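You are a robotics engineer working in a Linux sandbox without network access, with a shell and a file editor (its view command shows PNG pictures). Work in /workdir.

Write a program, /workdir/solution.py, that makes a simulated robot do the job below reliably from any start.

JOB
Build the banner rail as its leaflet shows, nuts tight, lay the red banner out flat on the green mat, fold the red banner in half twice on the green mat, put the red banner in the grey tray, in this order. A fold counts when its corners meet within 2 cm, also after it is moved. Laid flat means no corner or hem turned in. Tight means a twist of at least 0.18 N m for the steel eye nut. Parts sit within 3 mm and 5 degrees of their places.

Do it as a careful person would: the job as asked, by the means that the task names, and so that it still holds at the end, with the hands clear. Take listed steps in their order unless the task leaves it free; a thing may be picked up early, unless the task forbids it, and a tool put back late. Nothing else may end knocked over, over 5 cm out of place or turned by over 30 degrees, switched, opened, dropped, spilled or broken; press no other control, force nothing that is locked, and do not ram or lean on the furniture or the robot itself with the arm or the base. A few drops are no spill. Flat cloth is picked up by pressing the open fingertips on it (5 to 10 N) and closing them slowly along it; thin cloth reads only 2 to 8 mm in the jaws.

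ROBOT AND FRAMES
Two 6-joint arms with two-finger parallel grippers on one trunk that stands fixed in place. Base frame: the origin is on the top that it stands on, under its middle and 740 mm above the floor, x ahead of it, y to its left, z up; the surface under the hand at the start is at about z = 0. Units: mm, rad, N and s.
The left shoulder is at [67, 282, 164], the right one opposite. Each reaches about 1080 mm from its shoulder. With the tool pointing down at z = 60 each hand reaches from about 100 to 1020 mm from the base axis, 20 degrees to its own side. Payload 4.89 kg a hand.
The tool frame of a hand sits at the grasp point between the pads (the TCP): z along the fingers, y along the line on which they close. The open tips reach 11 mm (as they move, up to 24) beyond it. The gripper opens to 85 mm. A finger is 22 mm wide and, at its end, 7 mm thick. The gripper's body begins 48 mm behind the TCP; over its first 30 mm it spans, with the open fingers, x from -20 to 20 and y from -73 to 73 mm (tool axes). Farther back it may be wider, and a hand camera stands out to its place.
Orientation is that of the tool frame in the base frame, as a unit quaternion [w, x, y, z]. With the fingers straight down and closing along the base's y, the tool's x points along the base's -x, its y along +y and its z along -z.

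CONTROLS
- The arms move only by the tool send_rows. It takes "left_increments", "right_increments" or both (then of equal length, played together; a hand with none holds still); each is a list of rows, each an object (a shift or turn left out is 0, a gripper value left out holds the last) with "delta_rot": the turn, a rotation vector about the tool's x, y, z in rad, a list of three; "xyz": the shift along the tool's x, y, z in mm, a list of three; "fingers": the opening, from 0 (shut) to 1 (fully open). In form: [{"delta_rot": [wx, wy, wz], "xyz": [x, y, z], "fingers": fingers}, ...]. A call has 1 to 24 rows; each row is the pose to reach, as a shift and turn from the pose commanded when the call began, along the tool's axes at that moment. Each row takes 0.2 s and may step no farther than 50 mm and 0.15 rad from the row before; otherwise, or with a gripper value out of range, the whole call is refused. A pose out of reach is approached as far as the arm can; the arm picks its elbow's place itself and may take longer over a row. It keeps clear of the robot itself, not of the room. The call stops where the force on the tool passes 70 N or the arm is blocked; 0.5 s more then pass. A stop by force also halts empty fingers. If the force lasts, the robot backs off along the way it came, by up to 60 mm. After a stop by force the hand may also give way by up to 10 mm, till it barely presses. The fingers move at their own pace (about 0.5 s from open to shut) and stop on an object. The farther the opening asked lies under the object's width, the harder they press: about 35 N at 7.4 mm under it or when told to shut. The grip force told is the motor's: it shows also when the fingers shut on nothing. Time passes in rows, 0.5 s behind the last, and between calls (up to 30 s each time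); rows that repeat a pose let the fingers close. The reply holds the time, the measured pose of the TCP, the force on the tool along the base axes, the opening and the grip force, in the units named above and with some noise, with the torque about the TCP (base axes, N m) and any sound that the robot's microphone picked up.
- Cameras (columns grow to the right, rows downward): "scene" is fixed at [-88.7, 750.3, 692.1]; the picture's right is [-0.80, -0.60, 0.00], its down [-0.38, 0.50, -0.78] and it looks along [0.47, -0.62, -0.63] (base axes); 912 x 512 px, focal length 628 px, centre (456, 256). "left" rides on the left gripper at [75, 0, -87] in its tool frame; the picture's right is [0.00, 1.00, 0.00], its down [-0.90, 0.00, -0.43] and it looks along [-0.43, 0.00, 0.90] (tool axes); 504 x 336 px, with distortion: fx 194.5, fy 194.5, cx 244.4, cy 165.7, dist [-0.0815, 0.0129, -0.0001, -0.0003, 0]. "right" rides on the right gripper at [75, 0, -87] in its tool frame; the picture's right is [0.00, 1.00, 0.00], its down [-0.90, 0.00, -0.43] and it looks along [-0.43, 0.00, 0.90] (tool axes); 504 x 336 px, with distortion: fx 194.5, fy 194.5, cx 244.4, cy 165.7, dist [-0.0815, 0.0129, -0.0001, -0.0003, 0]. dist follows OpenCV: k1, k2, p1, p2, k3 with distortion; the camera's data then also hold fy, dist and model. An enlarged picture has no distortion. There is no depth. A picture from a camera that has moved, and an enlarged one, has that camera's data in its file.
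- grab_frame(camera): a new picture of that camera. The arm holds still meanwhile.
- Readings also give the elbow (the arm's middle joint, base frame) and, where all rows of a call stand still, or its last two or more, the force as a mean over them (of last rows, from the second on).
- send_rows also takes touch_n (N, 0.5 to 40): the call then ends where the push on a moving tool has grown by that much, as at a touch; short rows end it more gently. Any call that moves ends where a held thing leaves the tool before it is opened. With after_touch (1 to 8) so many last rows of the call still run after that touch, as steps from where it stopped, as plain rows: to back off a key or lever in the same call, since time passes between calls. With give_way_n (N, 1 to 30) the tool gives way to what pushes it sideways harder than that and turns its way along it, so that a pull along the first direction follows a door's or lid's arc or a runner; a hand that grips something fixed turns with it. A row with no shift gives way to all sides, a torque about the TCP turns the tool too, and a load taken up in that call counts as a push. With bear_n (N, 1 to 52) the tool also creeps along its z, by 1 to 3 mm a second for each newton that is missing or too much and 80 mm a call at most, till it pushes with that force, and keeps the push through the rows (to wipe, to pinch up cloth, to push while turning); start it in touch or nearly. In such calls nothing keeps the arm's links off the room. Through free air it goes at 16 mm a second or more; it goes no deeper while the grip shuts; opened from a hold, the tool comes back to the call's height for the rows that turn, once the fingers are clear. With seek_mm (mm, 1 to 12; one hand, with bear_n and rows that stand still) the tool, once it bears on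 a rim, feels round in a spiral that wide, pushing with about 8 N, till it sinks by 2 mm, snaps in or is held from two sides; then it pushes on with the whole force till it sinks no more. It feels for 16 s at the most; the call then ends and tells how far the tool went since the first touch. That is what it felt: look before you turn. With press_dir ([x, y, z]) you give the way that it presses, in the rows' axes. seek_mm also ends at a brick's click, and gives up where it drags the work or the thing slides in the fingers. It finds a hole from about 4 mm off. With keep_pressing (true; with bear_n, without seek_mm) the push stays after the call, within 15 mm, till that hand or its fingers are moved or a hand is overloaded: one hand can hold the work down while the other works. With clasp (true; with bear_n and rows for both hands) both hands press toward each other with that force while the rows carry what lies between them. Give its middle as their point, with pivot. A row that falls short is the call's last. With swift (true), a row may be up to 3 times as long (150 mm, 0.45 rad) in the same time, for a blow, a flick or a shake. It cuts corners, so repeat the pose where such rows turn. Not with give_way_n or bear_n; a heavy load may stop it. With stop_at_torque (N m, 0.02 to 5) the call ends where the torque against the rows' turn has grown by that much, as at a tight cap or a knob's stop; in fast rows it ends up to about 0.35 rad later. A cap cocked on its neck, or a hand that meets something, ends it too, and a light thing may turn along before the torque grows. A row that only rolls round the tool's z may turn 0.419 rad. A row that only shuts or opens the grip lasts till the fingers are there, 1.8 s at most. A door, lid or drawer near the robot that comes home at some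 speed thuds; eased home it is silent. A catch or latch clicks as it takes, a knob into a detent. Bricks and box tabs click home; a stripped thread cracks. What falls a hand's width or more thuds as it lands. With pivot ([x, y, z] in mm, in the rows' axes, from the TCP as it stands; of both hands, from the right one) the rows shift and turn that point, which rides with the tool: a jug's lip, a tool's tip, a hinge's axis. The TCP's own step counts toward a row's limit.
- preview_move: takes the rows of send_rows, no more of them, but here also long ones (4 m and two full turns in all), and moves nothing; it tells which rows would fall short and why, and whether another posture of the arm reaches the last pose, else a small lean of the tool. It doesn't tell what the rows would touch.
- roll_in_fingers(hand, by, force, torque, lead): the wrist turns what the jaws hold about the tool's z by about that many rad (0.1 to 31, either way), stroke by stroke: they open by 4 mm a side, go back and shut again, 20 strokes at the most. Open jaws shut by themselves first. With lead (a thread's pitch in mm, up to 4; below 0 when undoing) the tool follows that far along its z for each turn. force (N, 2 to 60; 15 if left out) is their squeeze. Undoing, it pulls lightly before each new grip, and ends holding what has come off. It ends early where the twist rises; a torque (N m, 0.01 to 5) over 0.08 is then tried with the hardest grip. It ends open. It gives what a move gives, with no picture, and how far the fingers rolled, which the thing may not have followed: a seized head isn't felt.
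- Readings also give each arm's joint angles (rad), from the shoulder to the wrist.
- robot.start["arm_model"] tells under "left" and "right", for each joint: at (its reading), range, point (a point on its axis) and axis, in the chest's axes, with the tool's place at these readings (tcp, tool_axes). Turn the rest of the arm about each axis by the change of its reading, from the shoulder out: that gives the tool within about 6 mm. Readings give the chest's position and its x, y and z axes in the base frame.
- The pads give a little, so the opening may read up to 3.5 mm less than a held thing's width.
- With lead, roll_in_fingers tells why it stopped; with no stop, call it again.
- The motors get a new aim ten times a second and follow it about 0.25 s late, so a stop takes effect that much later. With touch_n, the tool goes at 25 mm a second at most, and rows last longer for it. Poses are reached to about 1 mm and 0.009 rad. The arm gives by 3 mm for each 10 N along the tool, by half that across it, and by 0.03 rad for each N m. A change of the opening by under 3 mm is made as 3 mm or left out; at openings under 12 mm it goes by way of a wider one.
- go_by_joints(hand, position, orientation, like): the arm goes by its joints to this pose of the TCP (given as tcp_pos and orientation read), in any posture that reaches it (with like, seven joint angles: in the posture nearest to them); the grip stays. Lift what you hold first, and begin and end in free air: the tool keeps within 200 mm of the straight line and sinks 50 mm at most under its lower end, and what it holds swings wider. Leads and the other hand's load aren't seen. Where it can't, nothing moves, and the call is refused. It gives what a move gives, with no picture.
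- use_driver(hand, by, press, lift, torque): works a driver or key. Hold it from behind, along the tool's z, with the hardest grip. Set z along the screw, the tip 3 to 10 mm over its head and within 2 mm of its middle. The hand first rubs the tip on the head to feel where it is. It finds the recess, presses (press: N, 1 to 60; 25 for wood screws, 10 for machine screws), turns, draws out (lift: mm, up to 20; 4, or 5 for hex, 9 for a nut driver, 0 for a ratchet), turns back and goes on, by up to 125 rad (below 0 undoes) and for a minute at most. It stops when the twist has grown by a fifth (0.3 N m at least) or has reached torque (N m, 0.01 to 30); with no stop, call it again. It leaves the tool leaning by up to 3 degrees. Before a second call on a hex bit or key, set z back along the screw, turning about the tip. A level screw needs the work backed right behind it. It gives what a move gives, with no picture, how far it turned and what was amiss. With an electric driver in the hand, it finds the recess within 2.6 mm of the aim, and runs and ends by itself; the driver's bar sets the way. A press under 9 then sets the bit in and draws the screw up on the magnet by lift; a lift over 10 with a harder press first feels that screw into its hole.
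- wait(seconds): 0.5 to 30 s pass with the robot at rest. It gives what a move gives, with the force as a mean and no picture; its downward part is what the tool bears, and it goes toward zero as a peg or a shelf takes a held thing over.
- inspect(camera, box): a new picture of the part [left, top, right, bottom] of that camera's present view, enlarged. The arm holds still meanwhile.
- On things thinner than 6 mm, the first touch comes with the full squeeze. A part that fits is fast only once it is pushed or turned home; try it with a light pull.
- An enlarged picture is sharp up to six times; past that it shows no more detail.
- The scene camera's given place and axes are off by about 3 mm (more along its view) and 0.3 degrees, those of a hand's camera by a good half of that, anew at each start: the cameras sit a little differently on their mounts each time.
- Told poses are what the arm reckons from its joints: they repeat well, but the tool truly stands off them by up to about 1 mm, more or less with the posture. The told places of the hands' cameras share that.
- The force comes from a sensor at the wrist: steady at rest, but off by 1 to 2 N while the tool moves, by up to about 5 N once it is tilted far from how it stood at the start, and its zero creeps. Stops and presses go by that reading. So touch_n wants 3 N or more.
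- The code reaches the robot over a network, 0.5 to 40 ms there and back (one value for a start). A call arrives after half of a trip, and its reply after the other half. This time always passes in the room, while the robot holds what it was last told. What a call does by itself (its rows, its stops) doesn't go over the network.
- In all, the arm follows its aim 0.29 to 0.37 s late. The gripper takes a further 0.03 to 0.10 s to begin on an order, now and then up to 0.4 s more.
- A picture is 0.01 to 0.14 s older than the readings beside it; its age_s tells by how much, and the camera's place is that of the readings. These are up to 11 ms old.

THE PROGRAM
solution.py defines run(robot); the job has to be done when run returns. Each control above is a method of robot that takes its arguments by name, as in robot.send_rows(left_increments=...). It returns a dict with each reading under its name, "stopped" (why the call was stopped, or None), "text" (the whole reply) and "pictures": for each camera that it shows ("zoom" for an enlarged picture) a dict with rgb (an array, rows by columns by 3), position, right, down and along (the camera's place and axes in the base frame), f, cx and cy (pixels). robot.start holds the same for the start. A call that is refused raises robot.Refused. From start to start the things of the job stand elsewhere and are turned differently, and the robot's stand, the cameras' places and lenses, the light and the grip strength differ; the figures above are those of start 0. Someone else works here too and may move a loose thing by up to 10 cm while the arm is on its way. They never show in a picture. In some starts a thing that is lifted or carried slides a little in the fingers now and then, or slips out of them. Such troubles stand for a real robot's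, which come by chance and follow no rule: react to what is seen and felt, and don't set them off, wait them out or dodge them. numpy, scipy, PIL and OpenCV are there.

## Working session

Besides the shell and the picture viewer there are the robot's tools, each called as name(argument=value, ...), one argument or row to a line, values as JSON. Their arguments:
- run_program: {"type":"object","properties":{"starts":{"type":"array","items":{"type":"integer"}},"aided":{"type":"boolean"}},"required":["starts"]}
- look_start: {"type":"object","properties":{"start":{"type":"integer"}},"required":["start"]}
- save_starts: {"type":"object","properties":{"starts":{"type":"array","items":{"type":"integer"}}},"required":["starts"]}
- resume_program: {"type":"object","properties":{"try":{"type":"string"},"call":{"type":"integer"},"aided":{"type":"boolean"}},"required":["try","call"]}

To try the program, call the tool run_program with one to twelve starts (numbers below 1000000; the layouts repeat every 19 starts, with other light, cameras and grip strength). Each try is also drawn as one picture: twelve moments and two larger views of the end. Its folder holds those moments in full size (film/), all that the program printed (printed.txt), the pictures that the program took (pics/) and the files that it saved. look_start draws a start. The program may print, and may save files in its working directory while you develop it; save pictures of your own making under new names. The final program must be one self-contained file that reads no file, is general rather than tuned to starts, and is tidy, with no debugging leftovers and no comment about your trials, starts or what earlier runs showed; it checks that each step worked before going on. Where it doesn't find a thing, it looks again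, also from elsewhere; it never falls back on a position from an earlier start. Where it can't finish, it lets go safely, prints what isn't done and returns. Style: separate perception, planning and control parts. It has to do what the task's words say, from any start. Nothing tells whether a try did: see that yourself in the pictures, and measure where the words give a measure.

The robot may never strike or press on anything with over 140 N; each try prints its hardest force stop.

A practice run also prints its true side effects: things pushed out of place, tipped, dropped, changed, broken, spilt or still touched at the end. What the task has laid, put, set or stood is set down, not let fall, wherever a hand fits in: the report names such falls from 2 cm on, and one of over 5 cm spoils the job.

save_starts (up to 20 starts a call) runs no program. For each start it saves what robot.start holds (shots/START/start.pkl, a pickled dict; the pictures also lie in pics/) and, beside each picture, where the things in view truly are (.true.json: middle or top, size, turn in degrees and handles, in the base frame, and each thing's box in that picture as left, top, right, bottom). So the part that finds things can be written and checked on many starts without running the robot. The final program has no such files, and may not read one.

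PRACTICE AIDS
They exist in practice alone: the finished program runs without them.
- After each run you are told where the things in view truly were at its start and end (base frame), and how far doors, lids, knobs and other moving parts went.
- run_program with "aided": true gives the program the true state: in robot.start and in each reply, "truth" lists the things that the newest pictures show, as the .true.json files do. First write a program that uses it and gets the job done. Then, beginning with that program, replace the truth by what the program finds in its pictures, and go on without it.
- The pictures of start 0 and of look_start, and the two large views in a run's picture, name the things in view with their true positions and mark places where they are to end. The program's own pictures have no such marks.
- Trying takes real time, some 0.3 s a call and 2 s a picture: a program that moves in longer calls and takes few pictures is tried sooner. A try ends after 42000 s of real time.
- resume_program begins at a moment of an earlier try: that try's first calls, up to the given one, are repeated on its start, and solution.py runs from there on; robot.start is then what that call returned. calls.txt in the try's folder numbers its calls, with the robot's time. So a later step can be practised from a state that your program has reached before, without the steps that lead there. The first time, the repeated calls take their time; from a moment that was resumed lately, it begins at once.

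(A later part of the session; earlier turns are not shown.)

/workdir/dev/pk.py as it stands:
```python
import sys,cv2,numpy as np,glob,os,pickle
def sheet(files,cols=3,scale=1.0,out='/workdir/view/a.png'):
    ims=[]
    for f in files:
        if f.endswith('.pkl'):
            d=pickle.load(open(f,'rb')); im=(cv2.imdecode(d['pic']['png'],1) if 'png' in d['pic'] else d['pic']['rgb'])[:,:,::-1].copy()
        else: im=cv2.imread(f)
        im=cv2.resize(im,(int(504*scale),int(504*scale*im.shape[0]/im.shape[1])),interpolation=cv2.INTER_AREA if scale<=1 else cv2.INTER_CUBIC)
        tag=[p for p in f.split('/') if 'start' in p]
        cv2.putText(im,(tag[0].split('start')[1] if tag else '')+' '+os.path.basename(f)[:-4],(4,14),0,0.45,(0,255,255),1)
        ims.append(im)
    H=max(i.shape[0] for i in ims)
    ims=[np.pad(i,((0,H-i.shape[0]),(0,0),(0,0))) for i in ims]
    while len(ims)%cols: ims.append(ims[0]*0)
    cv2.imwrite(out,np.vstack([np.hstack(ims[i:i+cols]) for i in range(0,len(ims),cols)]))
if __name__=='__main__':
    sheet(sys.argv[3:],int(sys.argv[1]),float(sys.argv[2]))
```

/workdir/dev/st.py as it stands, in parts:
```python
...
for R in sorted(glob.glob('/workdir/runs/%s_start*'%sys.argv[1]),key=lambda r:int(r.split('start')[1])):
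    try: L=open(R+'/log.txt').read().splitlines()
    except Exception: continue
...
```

```bash
cd /workdir && grep -H "press<slide" runs/05[568]*/log.txt runs/03[789]*/log.txt | grep "w14" | awk '{print $1,$5,$6,$8,$10,$11,$13,$15,$24}' | sed 's#runs/##; s#_start# #; s#/log.txt##' | awk '$5 !~ /^j(0\.|-0\.[0-4])/ || /STOP/' | cut -c1-150; sed -n 548,556p runs/058_start309/log.txt | cut -c1-200; grep -h "held thing left" runs/058*/log.txt runs/036*/log.txt | grep -v PRINT | cut -c1-90
```

```text
055 228:56 l(279.9,166.6,28.7) F(1.2,-4.8,6.1) j-1.13 r(262.1,-232.7,28.9) F(2.8,4.5,5.6) j0.24  
055 229:56 l(263.0,155.2,28.3) F(0.6,-4.4,9.1) j-1.07 r(272.0,-245.5,29.2) F(1.5,0.8,5.3) j0.16  
055 231:55 l(223.3,105.6,28.7) F(0.6,-3.4,6.7) j-0.87 r(222.4,-296.7,29.6) F(1.6,0.6,0.7) j-0.04  
055 232:111 l(227.4,98.4,28.8) F(0.1,-1.3,8.0) j-0.85 r(222.5,-301.7,30.8) F(0.3,0.1,2.0) j-0.04  
055 233:85 l(273.2,150.6,28.8) F(1.8,-0.5,7.9) j-1.06 r(275.7,-251.5,29.1) F(1.4,0.5,5.6) j0.15  
055 241:55 l(226.7,120.3,29.2) F(-0.4,-2.6,6.9) j-0.91 r(228.9,-281.7,29.7) F(1.2,-0.8,4.2) j0.01  
055 243:56 l(271.5,157.4,28.6) F(1.0,-2.7,8.9) j-1.09 r(270.1,-243.0,28.7) F(1.8,-1.5,8.5) j0.19  
055 245:56 l(279.1,139.6,29.5) F(0.4,0.0,1.5) j-1.05 r(282.1,-244.2,29.8) F(0.4,-0.2,0.9) j0.18 STOP at
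055 245:63 l(276.9,139.0,29.0) F(0.7,-0.3,1.2) j-1.04 r(281.6,-245.8,29.8) F(0.5,0.2,0.6) j0.17 STOP at
055 245:70 l(277.1,140.0,29.6) F(-0.1,0.0,1.2) j-1.05 r(282.3,-245.6,29.2) F(-0.1,0.0,1.1) j0.17 STOP at
055 245:77 l(276.7,141.4,29.4) F(0.7,0.0,0.6) j-1.05 r(280.1,-245.6,29.4) F(0.6,0.7,0.2) j0.17 STOP at
055 246:138 l(505.8,146.9,29.1) F(-1.7,-2.3,7.7) j-1.28 r(511.9,-252.7,29.0) F(-1.3,2.4,7.8) j0.08  
056 247:55 l(284.6,152.2,29.2) F(-0.5,-1.1,6.5) j-1.09 r(269.5,-241.3,28.7) F(-13.9,-2.7,54.0) j0.20  
056 248:56 l(268.6,156.3,28.7) F(0.3,-3.3,9.3) j-1.08 r(272.2,-244.7,28.8) F(2.7,-0.5,7.7) j0.18  
056 250:56 l(228.4,107.3,28.7) F(0.2,-2.2,6.8) j-0.88 r(230.9,-294.8,32.2) F(-0.6,-0.8,0.6) j-0.03  
056 266:71 l(277.4,161.8,29.3) F(1.5,-0.2,3.6) j-1.11 r(268.4,-240.3,29.3) F(0.1,0.5,1.7) j0.20  
056 267:57 l(267.1,149.3,28.8) F(1.3,-3.9,7.0) j-1.06 r(270.7,-247.8,30.5) F(1.5,2.8,4.7) j0.15  
058 301:366 l(506.2,133.6,31.0) F(-0.8,1.9,12.5) j1.30 r(516.9,-257.1,28.6) F(-0.8,2.0,7.3) j0.06  
058 305:299 l(268.6,157.9,28.9) F(1.0,-2.4,7.1) j-1.09 r(270.6,-244.4,29.0) F(2.3,0.0,7.1) j0.18  
058 306:387 l(248.8,142.0,28.5) F(3.0,-1.1,8.4) j-1.00 r(257.6,-252.0,29.9) F(3.7,0.7,4.2) j0.14  
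058 308:332 l(232.7,91.4,28.8) F(1.6,-1.6,8.1) j-0.85 r(235.2,-301.2,30.5) F(2.6,1.6,6.0) j-0.05  
058 308:367 l(445.7,108.1,28.4) F(-2.4,-2.7,10.4) j-1.16 r(214.4,93.5,28.8) F(1.6,-1.2,6.1) j-0.54  
058 309:389 l(499.2,141.2,29.1) F(-1.4,-3.9,6.9) j-1.27 r(506.8,-255.4,28.8) F(-1.1,6.8,6.0) j0.07  
058 309:396 l(482.9,150.3,29.8) F(-2.3,-2.6,7.4) j-1.28 r(252.2,143.9,28.8) F(5.5,1.0,7.0) j-0.55  
058 309:404 l(493.2,153.1,29.6) F(-1.7,-4.3,6.4) j-1.29 r(508.7,-227.3,28.7) F(-0.6,7.2,7.0) j0.12  
058 309:411 l(298.6,156.6,28.7) F(-0.9,-0.3,-0.9) j-1.12 r(283.5,-218.8,29.8) F(0.0,1.3,0.9) j0.27 STOP at
058 311:334 l(264.7,142.4,28.9) F(2.1,1.1,9.0) j-1.03 r(270.9,-261.5,29.6) F(1.7,-0.1,2.2) j0.10  
037 116:88 l(267.9,147.4,28.9) F(2.0,-0.4,6.9) j-1.05 r(277.8,-255.3,29.8) F(0.5,1.1,4.9) j0.12  
037 117:55 l(235.0,100.0,29.0) F(1.1,-4.0,8.0) j-0.88 r(236.9,-294.0,31.1) F(0.9,0.8,2.2) j-0.04  
037 117:76 l(167.4,99.5,28.7) F(2.7,-0.6,9.3) j-0.73 r(231.6,-295.5,32.5) F(0.0,1.0,0.6) j-0.04  
037 117:83 l(145.0,95.1,28.2) F(0.1,-0.6,9.0) j1.19 r(249.8,-292.9,29.7) F(1.2,1.2,3.7) j-0.03  
037 117:90 l(143.9,95.5,27.7) F(0.7,0.3,5.0) j1.12 r(245.6,-294.0,29.5) F(1.6,1.5,10.0) j-0.04  
037 128:79 l(402.5,103.7,28.6) F(-0.1,-1.5,7.4) j-1.12 r(164.8,56.5,29.1) F(1.6,-1.6,8.3) j1.08  
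037 128:87 l(407.1,99.8,28.5) F(-1.8,-0.5,9.2) j-1.11 r(477.8,-295.4,29.1) F(-2.5,2.3,9.0) j-0.03  
037 129:69 l(505.7,125.4,30.3) F(-0.5,-0.2,4.9) j1.31 r(500.7,-264.8,28.5) F(-0.4,3.3,7.5) j0.05  
037 145:58 l(272.1,103.0,28.8) F(1.2,-2.5,7.3) j-0.95 r(277.1,-297.0,29.7) F(1.7,0.4,2.4) j-0.04  
037 146:56 l(221.5,83.6,28.8) F(2.6,-1.5,6.7) j-0.81 r(237.6,-317.0,31.2) F(0.0,0.5,0.2) j-0.11  
038 155:138 l(222.7,93.2,28.9) F(2.6,-2.7,7.2) j-0.84 r(227.1,-306.4,30.6) F(1.1,3.4,6.3) j-0.08  
038 164:64 l(245.0,102.1,28.3) F(1.7,-1.8,6.6) j-0.90 r(258.2,-294.3,30.7) F(0.7,-0.6,0.6) j-0.03  
038 165:83 l(448.4,107.1,29.1) F(-1.4,1.0,7.7) j-1.17 r(467.8,-292.2,28.3) F(-2.3,1.2,7.7) j-0.02  
038 166:69 l(452.5,97.3,28.8) F(-0.9,-2.3,7.4) j-1.15 r(467.6,-301.9,28.9) F(-1.0,2.8,8.4) j-0.04  
038 167:62 l(496.1,144.8,28.5) F(-1.4,1.7,8.2) j-1.27 r(500.6,-256.7,28.7) F(-0.4,2.3,8.2) j0.07  
038 167:69 l(257.2,139.8,28.6) F(-1.7,-0.4,6.5) j-1.01 r(258.5,-255.9,29.7) F(1.4,-0.1,1.6) j0.12  
038 186:57 l(271.6,148.1,28.8) F(0.0,-2.8,6.7) j-1.07 r(279.0,-252.4,28.7) F(1.3,1.0,7.6) j0.15  
039 202:63 l(239.4,98.9,28.8) F(1.1,-1.7,5.5) j-0.88 r(257.4,-300.3,30.3) F(0.6,-1.8,6.5) j-0.06  
039 202:70 l(487.8,104.3,28.9) F(-1.6,0.6,7.9) j-1.19 r(495.1,-295.8,28.8) F(-2.0,2.5,7.2) j-0.02  
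039 203:69 l(461.6,79.8,29.5) F(-0.9,-0.9,4.8) j1.30 r(443.7,-320.4,28.6) F(0.5,2.9,8.3) j-0.10  
039 204:57 l(218.4,105.3,28.8) F(1.5,-2.3,6.2) j-0.86 r(227.5,-295.0,30.2) F(0.9,-0.2,2.8) j-0.04  
039 207:66 l(269.9,159.0,28.7) F(0.1,-1.3,7.5) j-1.09 r(268.6,-242.7,28.7) F(1.7,-1.1,8.4) j0.20  
039 212:119 l(221.2,95.3,28.8) F(1.8,-1.6,8.7) j-0.83 r(234.8,-306.1,29.4) F(2.1,1.1,6.4) j-0.08  
039 226:56 l(281.8,137.1,29.2) F(0.4,-2.7,7.7) j-1.05 r(279.9,-256.8,29.2) F(0.6,1.0,1.2) j0.11  
   = STEP survey area 0.97/o0.94
   = sheet sides (419.6,255.1,438.0,282.5) gaps (15.2,2.0,1.9,1.6) dents (20.1,14.0,6.2,2.1) skew 5 (521.4,175.4) (266.5,186.5) (254.1,-251.3) (536.5,-244.0)
   = slide l(298.0,157.2)+(-50.2,-12.9) r(283.3,-219.9)+(-22.1,-12.8)
408 673.7 come_over<come_down  l(297.9,157.3,102.5) F(0.0,0.3,-0.7) T0.00 j-1.12 w19.9 r(282.7,-219.2,102.1) F(-0.2,1.1,-0.1) T0.01 j0.28 w19.9 
409   pic 087_expect_unmoved
410 675.0 come_down<slide  l(298.0,157.1,33.0) F(-0.4,0.2,-0.7) T-0.01 j-1.12 w14.0 r(283.1,-219.5,33.0) F(-0.4,1.1,-0.3) T0.00 j0.27 w14.0 
411 676.7 press<slide bear_n=8 l(298.6,156.6,28.7) F(-0.9,-0.3,-0.9) T-0.04 j-1.12 w14.0 r(283.5,-218.8,29.8) F(0.0,1.3,0.9) T-0.02 j0.27 w14.0 STOP the force on the tool passed its limit at 87 
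412 677.9 rise<slide  l(298.7,156.8,68.2) F(0.0,0.1,-1.2) T-0.02 j-1.12 w14.0 r(283.2,-218.9,68.7) F(-0.6,1.4,-1.1) T-0.01 j0.27 w14.0 
   = STR
123 156.5 grip<take  r(370.0,119.8,75.8) F(0.8,0.3,-0.2) T0.00 j0.84 w0.0 STOP the held th
209 318.6 grip<take  r(369.1,120.7,76.5) F(-0.6,-0.4,-0.5) T0.00 j0.82 w0.0 STOP the held 
154 245.2 stand_up<fetch  l(411.6,126.9,100.2) F(0.0,0.4,0.5) T0.00 j0.19 w0.0 STOP the he
45 47.3 grip<take  r(273.8,327.9,58.7) F(0.2,-0.1,-0.4) T-0.01 j1.09 w0.0 STOP the held th
46 47.9 thread_on<fit_strip  r(322.6,186.4,87.5) F(0.1,0.3,-0.1) T0.00 j0.96 w0.0 STOP the
80 80.0 thread_on<fit_strip  r(322.6,185.6,86.9) F(-0.1,0.4,0.3) T-0.01 j0.95 w0.0 STOP th
102 115.8 stand_up<fetch  r(339.9,274.8,140.5) F(1.0,1.2,0.1) T0.07 j1.16 w0.0 STOP the he
124 143.0 stand_up<fetch  l(366.5,120.5,63.4) F(-0.2,0.3,0.4) T-0.01 j0.42 w0.0 STOP the h
210 337.1 set_aside<fetch  r(384.6,170.9,48.2) F(0.4,0.7,0.8) T-0.02 j0.94 w0.0 STOP the h
234 366.2 stand_up<fetch  l(366.9,169.7,67.7) F(0.6,0.7,0.1) T0.00 j0.27 w0.0 STOP the hel
251 385.6 grip<take  r(357.9,117.2,62.1) F(0.3,-0.6,0.2) T-0.02 j-0.21 w0.0 STOP the held 
249 416.6 rise<pinch  l(293.2,-87.6,53.9) F(0.0,0.5,-1.1) T-0.01 j0.92 w0.0 STOP the held 
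149 224.1 stand_up<fetch  r(309.5,255.0,140.7) F(0.9,-0.4,-0.2) T0.01 j-1.60 w0.0 STOP the
165 239.8 grip<take  r(259.6,283.1,55.8) F(0.6,-0.3,-0.3) T0.00 j-0.05 w0.0 STOP the held 
46 48.3 thread_on<fit_strip  r(368.7,240.5,89.2) F(-0.6,0.4,0.7) T0.00 j0.96 w0.0 STOP the
179 247.8 stand_up<fetch  r(382.2,115.2,141.2) F(-0.1,0.6,-0.8) T0.06 j1.23 w0.0 STOP the 
160 256.6 stand_up<fetch  l(320.8,70.4,67.7) F(0.9,0.4,-0.4) T-0.02 j0.56 w0.0 STOP the he
47 48.1 grip<take  r(369.2,307.0,58.3) F(-0.4,-0.4,-0.3) T0.00 j1.00 w0.0 STOP the held th
197 294.9 grip<take  r(387.4,116.6,61.3) F(-0.5,0.5,-0.3) T-0.01 j0.68 w0.0 STOP the held 
214 310.1 grip<take  r(395.9,121.4,61.1) F(-1.3,0.2,0.3) T0.01 j0.57 w0.0 STOP the held th
100 115.1 stand_up<fetch  r(244.8,39.2,142.7) F(0.5,-0.8,1.6) T0.06 j-0.80 w0.0 STOP the h
```

```bash
cd /workdir && python dev/pk.py 3 1.1 runs/058_start307/05[789]*.pkl runs/058_start307/060*.pkl runs/058_start307/04[34]*.pkl
```

```text
(no output)
```

View /workdir/view/a.png

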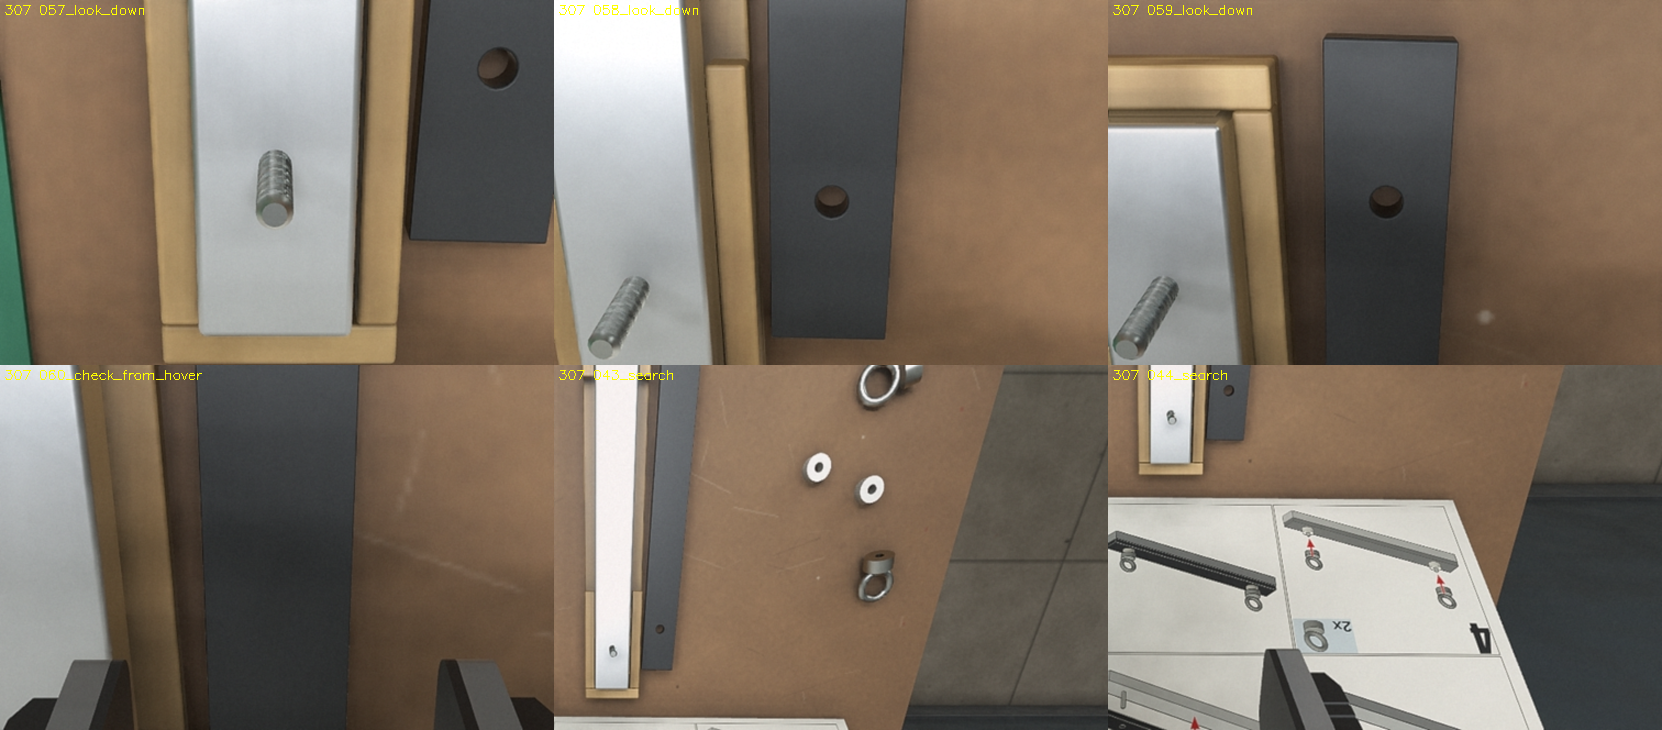

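```bash
cd /workdir; ls; wc -l src/*.py; cat src/60_rail.py
```

```text
__pycache__
dev
log.txt
pics
runs
shots
solution.py
src
src_v2
start0
view
   121 src/10_geometry.py
   232 src/20_vision.py
    98 src/22_shapes.py
   142 src/24_find.py
   229 src/30_banner.py
   119 src/40_grasps.py
   418 src/45_pinches.py
   142 src/50_arms.py
   101 src/52_eyes.py
   420 src/60_rail.py
   577 src/70_cloth.py
    32 src/80_run.py
  2631 total

# ======================================================================================
# Control: handling the parts of the kit
# ======================================================================================

LEFT_PARK = (at_height(ARM_BASE["left"] + 480 * direction(2.25), 350), tool(2.25))
RIGHT_STANDBY = (vec(380, -330, 300), tool(0))
OVERVIEW = (vec(345, 0, 440), tool(0))
# Poses from which the table is searched, each with the areas (middle, half size) enlarged from there.
SEARCHES = (
    ((vec(450, 170, 360), tool(0)), ((380, 350, 105, 210), (560, 350, 105, 210), (430, -30, 160, 200))),
    ((vec(230, 170, 360), tool(math.pi, -0.15)), ((210, 350, 105, 210), (30, 300, 105, 200), (140, -30, 160, 200))),
    ((vec(330, 260, 300), tool(math.pi / 2, -0.15)), ((160, 400, 180, 130), (480, 400, 180, 130), (330, 200, 250, 100))),
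    ((vec(400, -300, 360), tool(0)), ((380, -300, 170, 250), (380, -600, 170, 150))),
)


class Bench:
    """Finds, takes and sets down the parts of the kit, and keeps the idle arm out of the way."""

    def __init__(self, arms, eyes, scene):
        self.arms, self.eyes, self.scene = arms, eyes, scene
        self.held = None

    def clear_for(self, hand):
        idle = other(hand)
        pose = LEFT_PARK if idle == "left" else RIGHT_STANDBY
        if norm(self.arms.position(idle) - pose[0]) > 30:
            self.arms.travel({idle: pose}, 200)

    def reach(self, hand, position, axes, clearance=140.0, **options):
        self.arms.travel({hand: (position, axes)}, clearance, **options)

    def overview(self):
        for shift in (vec(0, 0, 0), vec(40, -120, 30), vec(-40, 60, 30)):
            self.arms.travel({"left": LEFT_PARK, "right": (OVERVIEW[0] + shift, OVERVIEW[1])},
                             340 if self.scene.mat is None else 200)
            view = self.eyes.whole("right")
            mat = find_mat([view])
            if mat:
                self.scene.overview, self.scene.mat = view, mat
                self.scene.leaflet = self.arms.leaflet = find_leaflet(view, mat)
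                self.scene.tray = find_tray(view, beside(mat), vec(260, 200))
                return
        raise Failed("the green mat was not found")

    def search(self, enough, strip_is_loose=False):
        """Looks over the table, pose by pose, until enough() holds."""
        scene, views = self.scene, []
        self.clear_for("right")
        scene.parts = []
        for pose, areas in SEARCHES:
            self.arms.travel({"right": pose}, 200)
            new = [(self.eyes.area("right", vec(x, y), vec(dx, dy)), vec(x, y), vec(dx, dy)) for x, y, dx, dy in areas]
            views += [view for view, _, _ in new]
            if strip_is_loose:
                scene.rail = find_bar(views, RAIL_TOP, RAIL_SIZE, True) or scene.rail
                strip = find_bar(views, STRIP_THICKNESS, STRIP_SIZE, False)
                scene.strip = strip and Sighting(strip.xy, strip.angle, 1.0, "strip", scene.floor_at(strip.xy))
            covered = [Box(box.xy, box.angle, box.size + 14) for box in scene.covered()]
            for view, centre, half in new:
                for xy in find_specks(view, centre, half + 25, covered, scene.posts):
                    if all(norm(xy - part.xy) > 25 for part in scene.parts):
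                        part = fit_part(self.eyes.spot("right", at_height(xy, 10), 40), xy, scene.floor_at(xy))
                        if part and scene.rail_is_clear_of(part):
                            scene.note(part)
            if len(views) > 3 * strip_is_loose and enough():
                return True
        return False

    def calibrate(self):
        """Measures how the right camera sits on its hand, by turning it over the mat's grid."""
        for _ in range(2):
            spot, pictures = at_height(self.scene.free_spot((60, 60)).xy, MAT_TOP), []
            for roll, height, aside in ((-2.3, 80, 0), (-0.75, 45, 0), (0.8, 80, 0), (2.35, 45, 0), (2.35, 170, 60)):
                yaw = arm_heading("right", spot) + roll
                self.reach("right", spot + at_height(direction(yaw) * aside, height), tool(yaw), 0 if pictures else 200)
                pictures.append(self.eyes.spot("right", spot, 30).picture)
            mount, disagreement = calibrate_mount(pictures, spot)
            if disagreement < 0.8:
                self.eyes.mount["right"] = mount
                return
            self.overview()

    def look_down(self, point, radius):
        """A picture from close above with the right hand, which leans where it cannot stand upright."""
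        self.clear_for("right")
        yaw = heading(point[:2] - ARM_BASE["right"])
        for yaw, pitch in ((0.0, 0.0), (yaw, -0.3), (yaw, -0.6)):
            axes = tool(yaw, pitch)
            position = point + at_height(direction(yaw) * 20, 0) - 75 * axes[:, 2]
            if reach_margin("right", position, axes) > 5 and norm(position[:2] - ARM_BASE["left"]) > 190:
                break
        self.reach("right", position, axes, 120)
        return self.eyes.spot("right", point, radius)

    def choose_grasp(self, part):
        for grasp in grasp_options(part, self.scene)[:60]:
            route = self.arms.route(grasp.hand, (grasp.hover, grasp.axes), 140.0)
            self.clear_for(grasp.hand)
            if self.arms.can_follow(grasp.hand, route[1:] + [(grasp.position, grasp.axes)]):
                return grasp
        self.scene.forget(part.xy)
        raise Mishap(f"no hand reaches the {part.kind}")

    def check_from_hover(self, grasp):
        """The part as seen from above the grasp."""
        part = grasp.part
        view = self.eyes.spot(grasp.hand, at_height(part.xy, part.floor + 10), 38)
        if part.kind == "strip":
            seen = fit_outline(view, strip_sides(part.floor), part.xy, 6, part.angle + vec(-0.03, 0, 0.03))
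            aside = abs((seen.xy - part.xy) @ across(direction(part.angle)))
            seen = part if seen.score > 0.3 and aside < (1.5 if grasp.is_plain() else 6) else None
        else:
            self.scene.forget(part.xy)
            seen = fit_part(view, part.xy, part.floor)
            if seen:
                self.scene.note(seen)
        if seen is None:
            self.scene.parts = []
            raise Mishap(f"the {part.kind} is no longer where it was seen")
        return seen

    def take(self, part):
        """Grips and lifts a part; returns the grasp."""
        for _ in range(3):
            grasp = self.choose_grasp(part)
            self.reach(grasp.hand, grasp.hover, grasp.axes, opening=grasp.hold.opening)
            seen = self.check_from_hover(grasp)
            if seen.kind == part.kind and norm(seen.xy - part.xy) < 10 and (
                    part.kind == "flat spacer" or abs(math.sin(seen.angle - part.angle)) < 0.35):
                return self.grip(grasp.renewed(seen))
            part = seen
        raise Mishap(f"the {part.kind} looks different at each look")

    def grip(self, grasp):
        arms, hand = self.arms, grasp.hand
        arms.move(hand, grasp.position - 36 * grasp.axes[:, 2], grasp.axes)
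        arms.move(hand, grasp.position, grasp.axes, touch_n=8)
        if norm(arms.position(hand) - grasp.position) < 3:
            arms.move(hand, opening=0)
            if self.holds(grasp):
                grasp.position, grasp.axes = arms.position(hand), arms.axes(hand)
                self.held = grasp
                self.scene.forget(grasp.part.xy)
                arms.move(hand, grasp.position + 8 * UP - 25 * grasp.axes[:, 2], step=20)
                self.expect_held()
                return grasp
        self.scene.missed.append(grasp)
        self.let_go(hand, grasp.hold.opening + 4)
        raise Mishap(f"the fingers missed the {grasp.part.kind}")

    def holds(self, grasp):
        return -3.6 < self.arms.width(grasp.hand) - grasp.hold.width < 1.5

    def expect_held(self):
        if not self.holds(self.held):
            raise Mishap(f"the {self.held.part.kind} slipped")

    def lower(self, hand, position, touch_n=5.0):
        """Goes straight down to a touch, a little past the position at most; returns how far above it ended."""
        self.arms.move(hand, position - 3 * UP, touch_n=touch_n)
        return self.arms.position(hand)[2] - position[2]

    def let_go(self, hand, opening):
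        self.arms.move(hand, opening=opening)
        self.arms.shift(hand, -50 * self.arms.axes(hand)[:, 2])
        if self.held and self.held.hand == hand:
            self.held = None

    def set_aside(self):
        """Puts the held part on a bare spot of the mat, turned so that the right hand takes it easily."""
        grasp = self.held
        part, hand = grasp.part, grasp.hand
        spot = self.scene.free_spot(STRIP_SIZE + 20 if part.kind == "strip" else (70, 70))
        turns = np.arange(0, 6, math.pi / 3) if part.kind == "flat spacer" else spot.angle - part.angle + vec(0, math.pi)
        poses = []
        for turned in turns:
            axes = turn(UP * turned) @ (leaned(grasp.axes, grasp.towards, -0.9) if part.kind == "tipped spacer" else grasp.axes)
            offset = axes @ grasp.axes.T @ (grasp.position - at_height(part.xy, part.floor + 7))
            position = at_height(spot.xy, MAT_TOP + 7) + offset
            cramped = max(0.0, 30 - reach_margin(hand, position, axes))
            poses.append((abs(wrist_roll(hand, position, axes)) + cramped, turned, position, axes))
        _, turned, position, axes = min(poses, key=lambda pose: pose[0])
        self.clear_for(hand)
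        self.reach(hand, position + 16 * UP, axes, 130 if self.scene.posts else 95, step=60)
        self.expect_held()
        self.lower(hand, position - 5 * UP, 4.0)
        placed = Sighting(spot.xy, part.angle + turned, 1.0, part.kind.replace("tipped", "flat"), MAT_TOP)
        if part.kind == "strip":
            self.scene.strip = placed
        else:
            self.scene.note(placed)
        self.let_go(hand, grasp.hold.opening + 6)

    def stand_up(self):
        """Hands a lying nut to the left hand, which holds it by its eye and stands it on the mat."""
        arms, grasp, part = self.arms, self.held, self.held.part
        foot, axis, _ = part_frame(part.kind, part.xy, part.angle, part.floor)
        eye_in_hand = grasp.axes.T @ (foot + EYE_HEIGHT * axis - grasp.position) * (1, 0, 1)
        axis_in_hand = unit(grasp.axes.T @ axis * (1, 0, 1))
        spot = self.scene.free_spot((70, 70)).xy
        side = 1 if axis_in_hand[0] < 0 else -1
        giving = tool(side * math.pi / 2, -side * 0.93)
        axis = giving @ axis_in_hand
        taking = np.c_[-1 * vec(1, 0, 0), np.cross(axis, vec(1, 0, 0)), -axis]
        meeting = at_height(spot, 150)
        self.reach("right", meeting - giving @ eye_in_hand, giving, 140, step=70)
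        self.expect_held()
        arms.travel({"left": (meeting + 75 * axis, taking)}, 300, opening=26)
        arms.move("left", arms.position("right") + arms.axes("right") @ eye_in_hand + 16 * axis, taking, step=25)
        arms.move("left", opening=0)
        taken = Grasp(Sighting(spot, 0.0, 1.0, "standing nut", MAT_TOP), HOLDS["standing nut"][0], "left", 0.0)
        if not self.holds(taken):
            self.let_go("left", 30)
            raise Mishap("the left hand missed the nut's eye")
        self.let_go("right", 40)
        self.held = taken
        arms.move("right", at_height(spot + vec(0, -260), 220), tool(side * math.pi / 2, -side * 0.3), step=70, swing=0.2)
        arms.move("left", taken.position + 12 * UP, taken.axes, step=35)
        self.expect_held()
        self.lower("left", taken.position - 10 * UP, 4.0)
        self.scene.note(taken.part)
        self.let_go("left", 26)

    def recover(self):
        """After a mishap: sets down what is still held, and forgets places that may have changed."""
        arms, grasp = self.arms, self.held
        if grasp and self.holds(grasp):
            try:
                self.set_aside()
            except Mishap:
                self.lower(grasp.hand, at_height(arms.position(grasp.hand), 26), 4.0)
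        if self.held:
            self.let_go(grasp.hand, grasp.hold.opening + 6)
            self.scene.parts = []


# ======================================================================================
# Control: building the rail
# ======================================================================================

STRIP_TOP = RAIL_TOP + STRIP_THICKNESS
WRIST_RANGE = 2.85
THREAD_OVERRUN = 0.1  # the thread takes whole half turns and this much more; the eyes end along the rail
THREAD_PITCH, SNUG_TORQUE, TIGHT_TORQUE = 1.0, 0.13, 0.33


class RailBuilder:
    """Puts the strip, the spacers and the eye nuts on the rail's studs, as the leaflet shows."""

    def __init__(self, arms, eyes, scene, bench):
        self.arms, self.eyes, self.scene, self.bench = arms, eyes, scene, bench
        self.studs, self.home = [], []

    def build(self):
        self.find_kit()
        self.bench.calibrate()
        self.achieve(self.fit_strip, "the strip is not on the rail")
        for index in range(2):
            self.achieve(lambda: self.fit_spacer(index), "a spacer is not on its stud")
        for index in range(2):
            self.achieve(lambda: self.fit_nut(index), "an eye nut is not tight")

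    def achieve(self, step, complaint):
        """Repeats a step until it ends without a mishap."""
        for _ in range(8):
            try:
                return step()
            except Mishap as mishap:
                print("trying again:", mishap)
                self.bench.recover()
        raise Failed(complaint)

    def find_kit(self):
        if not self.bench.search(lambda: self.scene.rail and self.scene.strip, strip_is_loose=True):
            raise Failed("the rail and its strip were not both found")

    def look_at_stud(self, xy, foot):
        """Where the stud near xy stands, and whether the strip and a spacer are on it."""
        view = self.bench.look_down(at_height(xy, STUD_TOP - 10), 32)
        seen = fit_outline(view, stud(foot), xy, 9, blur=0.6)
        if seen.score < 0.25:
            raise Mishap("a stud was not seen")
        _, bar = shade_round(view, at_height(seen.xy + 22 * unit(self.scene.rail.xy - xy), STRIP_TOP), 4.0)
        return seen.xy, bar < 0.22, is_white(view, Sighting(seen.xy, 0.0, 1.0, "flat spacer", STRIP_TOP))

    def measure_rail(self, foot):
        """Measures both studs; tells whether the strip lies on them."""
        looks = [self.look_at_stud(self.scene.rail.point(s * STUD_OFFSET), foot) for s in (-1, 1)]
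        span = looks[1][0] - looks[0][0]
        if abs(norm(span) - 2 * STUD_OFFSET) > 2:
            raise Mishap("the studs were not seen clearly")
        self.studs = [look[0] for look in looks]
        self.home = self.home or list(self.studs)
        self.scene.rail = Box(np.mean(self.studs, 0), heading(span), RAIL_SIZE)
        return all(look[1] for look in looks)

    def measure_strip(self):
        strip, holes = self.scene.strip, []
        for angle in (strip.angle, strip.angle + math.pi):
            hole = at_height(strip.xy + STUD_OFFSET * direction(angle), strip.floor + STRIP_THICKNESS)
            view = self.bench.look_down(hole, 43)
            holes.append(fit_outline(view, strip_end(strip.floor), hole[:2], 9, angle + vec(-0.04, 0, 0.04), 0.6))
        span = holes[0].xy - holes[1].xy
        if min(hole.score for hole in holes) < 0.25 or abs(norm(span) - 2 * STUD_OFFSET) > 2.5:
            raise Mishap("the strip's holes were not seen")
        return Sighting((holes[0].xy + holes[1].xy) / 2, heading(span), 1.0, "strip", strip.floor)

    def fit_strip(self):
        bench, scene = self.bench, self.scene
        try:
            if not bench.choose_grasp(scene.strip).is_plain():
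                bench.take(scene.strip)
                bench.set_aside()
            self.measure_rail(RAIL_TOP)
            grasp = bench.take(self.measure_strip())
            self.thread_on(scene.rail.xy, RAIL_TOP, wrap(scene.rail.angle - grasp.part.angle, math.pi))
            bench.let_go("right", grasp.hold.opening)
            if not self.measure_rail(STRIP_TOP):
                raise Mishap("the strip is not seen on the rail")
        except Mishap:
            bench.recover()
            self.find_kit()
            raise
        scene.strip = None

    def thread_on(self, xy, seat, turned):
        """Lowers the held part, turned by this angle, over the studs until its underside is at the seat."""
        arms, bench, grasp = self.arms, self.bench, self.bench.held
        offset = grasp.axes.T @ (at_height(grasp.part.xy, grasp.part.floor) - grasp.position) * (1, 0, 1)
        axes = turn(UP * turned) @ grasp.axes
        seated = at_height(xy, seat) - axes @ offset
        above = seated + (STUD_TOP + 3 - seat) * UP
        bench.reach("right", above + 8 * UP, axes, above[2] + (40 if self.scene.posts else 15), step=60)
        arms.move("right", above, axes, step=12)
        bench.expect_held()
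        if bench.lower("right", seated) > 1.3 and bench.holds(grasp):
            arms.roll("right", 0, 1, bear_n=8, seek_mm=3)
        if not bench.holds(grasp) or not -4 < arms.position("right")[2] - seated[2] < 2.2:
            arms.move("right", at_height(arms.position("right"), above[2] + 10), step=15)
            raise Mishap(f"the {grasp.part.kind} did not go on")

    def fetch(self, kind, lying):
        """Gets a part of this kind into the right hand, upright; returns the grasp."""
        bench, scene = self.bench, self.scene

        def wanted():
            return [part for part in scene.parts if part.kind in (kind, lying)]

        for _ in range(4):
            if not wanted() and not bench.search(wanted):
                raise Failed(f"no {kind.split()[1]} was found")
            grasp = bench.take(min(wanted(), key=lambda part: norm(part.xy - scene.mat.xy) - 1000 * (part.kind == kind)))
            if grasp.is_plain() and grasp.part.kind == kind:
                return grasp
            if grasp.is_plain() and grasp.part.kind == "lying nut":
                bench.stand_up()
            else:
                bench.set_aside()
        raise Mishap(f"no {kind} is in the hand")

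    def fit_spacer(self, index):
        grasp = self.fetch("flat spacer", "tipped spacer")
        self.thread_on(self.studs[index], STRIP_TOP, -grasp.yaw)
        self.bench.let_go("right", grasp.hold.opening)
        self.studs[index], _, has_spacer = self.look_at_stud(self.studs[index], STRIP_TOP + SPACER_HEIGHT)
        if not has_spacer:
            raise Mishap("the spacer is not seen on its stud")

    def fit_nut(self, index):
        seat = STRIP_TOP + SPACER_HEIGHT
        if self.scene.posts:
            self.studs[index] = self.look_at_stud(self.studs[index], seat)[0]
        grasp = self.fetch("standing nut", "lying nut")
        wound = arm_heading("right", at_height(self.studs[index], 90)) + WRIST_RANGE
        yaw = wound - (wound - self.scene.rail.angle - THREAD_OVERRUN) % math.pi
        self.thread_on(self.studs[index], STUD_TOP - 2.2, yaw - grasp.yaw)
        self.screw_down(self.home[index])
        self.scene.posts.append(at_height(self.home[index], seat + EYE_HEIGHT + EYE_RADIUS + EYE_WIRE))

    def screw_down(self, home):
        """Starts the thread under a light push, then turns the nut half a turn at a time until it is tight."""
        arms = self.arms
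        arms.roll("right", 0, 1, bear_n=6)
        height, turned = arms.position("right")[2], WRIST_RANGE - arms.joints("right")[-1]
        arms.roll("right", turned, 0.39, bear_n=6)
        for _ in range(18):
            if not self.regrip(home, height - THREAD_PITCH * turned / (2 * math.pi)):
                break
            rest, start = arms.twist("right"), arms.joints("right")[-1]
            snug = arms.roll("right", math.pi, 0.4, bear_n=4, stop_at_torque=SNUG_TORQUE)["stopped"]
            if snug and self.tighten(rest):
                self.bench.let_go("right", 40)
                if turned < 3 * 2 * math.pi:
                    raise Failed("an eye nut jammed before it was down")
                return
            turned += arms.joints("right")[-1] - start
        self.bench.let_go("right", 40)
        raise Mishap("the nut did not come tight")

    def regrip(self, xy, height):
        """Lets the nut's eye go, turns back by half a turn and takes it again."""
        position, axes = at_height(xy, height), leveled(self.arms.aim["right"][1])
        stages = [(position, axes, None), (None, None, 40)]
        stages += [(None, axes @ turn(UP * -math.pi * k / 2)) for k in (1, 2)] + [(None, None, 0)]
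        self.arms.follow([{"right": stage} for stage in stages], swing=0.42)
        return self.bench.holds(self.bench.held)

    def tighten(self, rest):
        """Turns on slowly; tells whether the full twist was reached before the wrist ran out of room."""
        arms = self.arms
        while arms.joints("right")[-1] < 2.9:
            twist = arms.twist("right") - rest
            if twist < -0.06:
                arms.roll("right", 0.07, 0.04)
            elif twist > TIGHT_TORQUE - 0.04 or arms.roll("right", min(0.7, 3.0 - arms.joints("right")[-1]), 0.03,
                                                         stop_at_torque=TIGHT_TORQUE - twist)["stopped"]:
                return True
        return False
```

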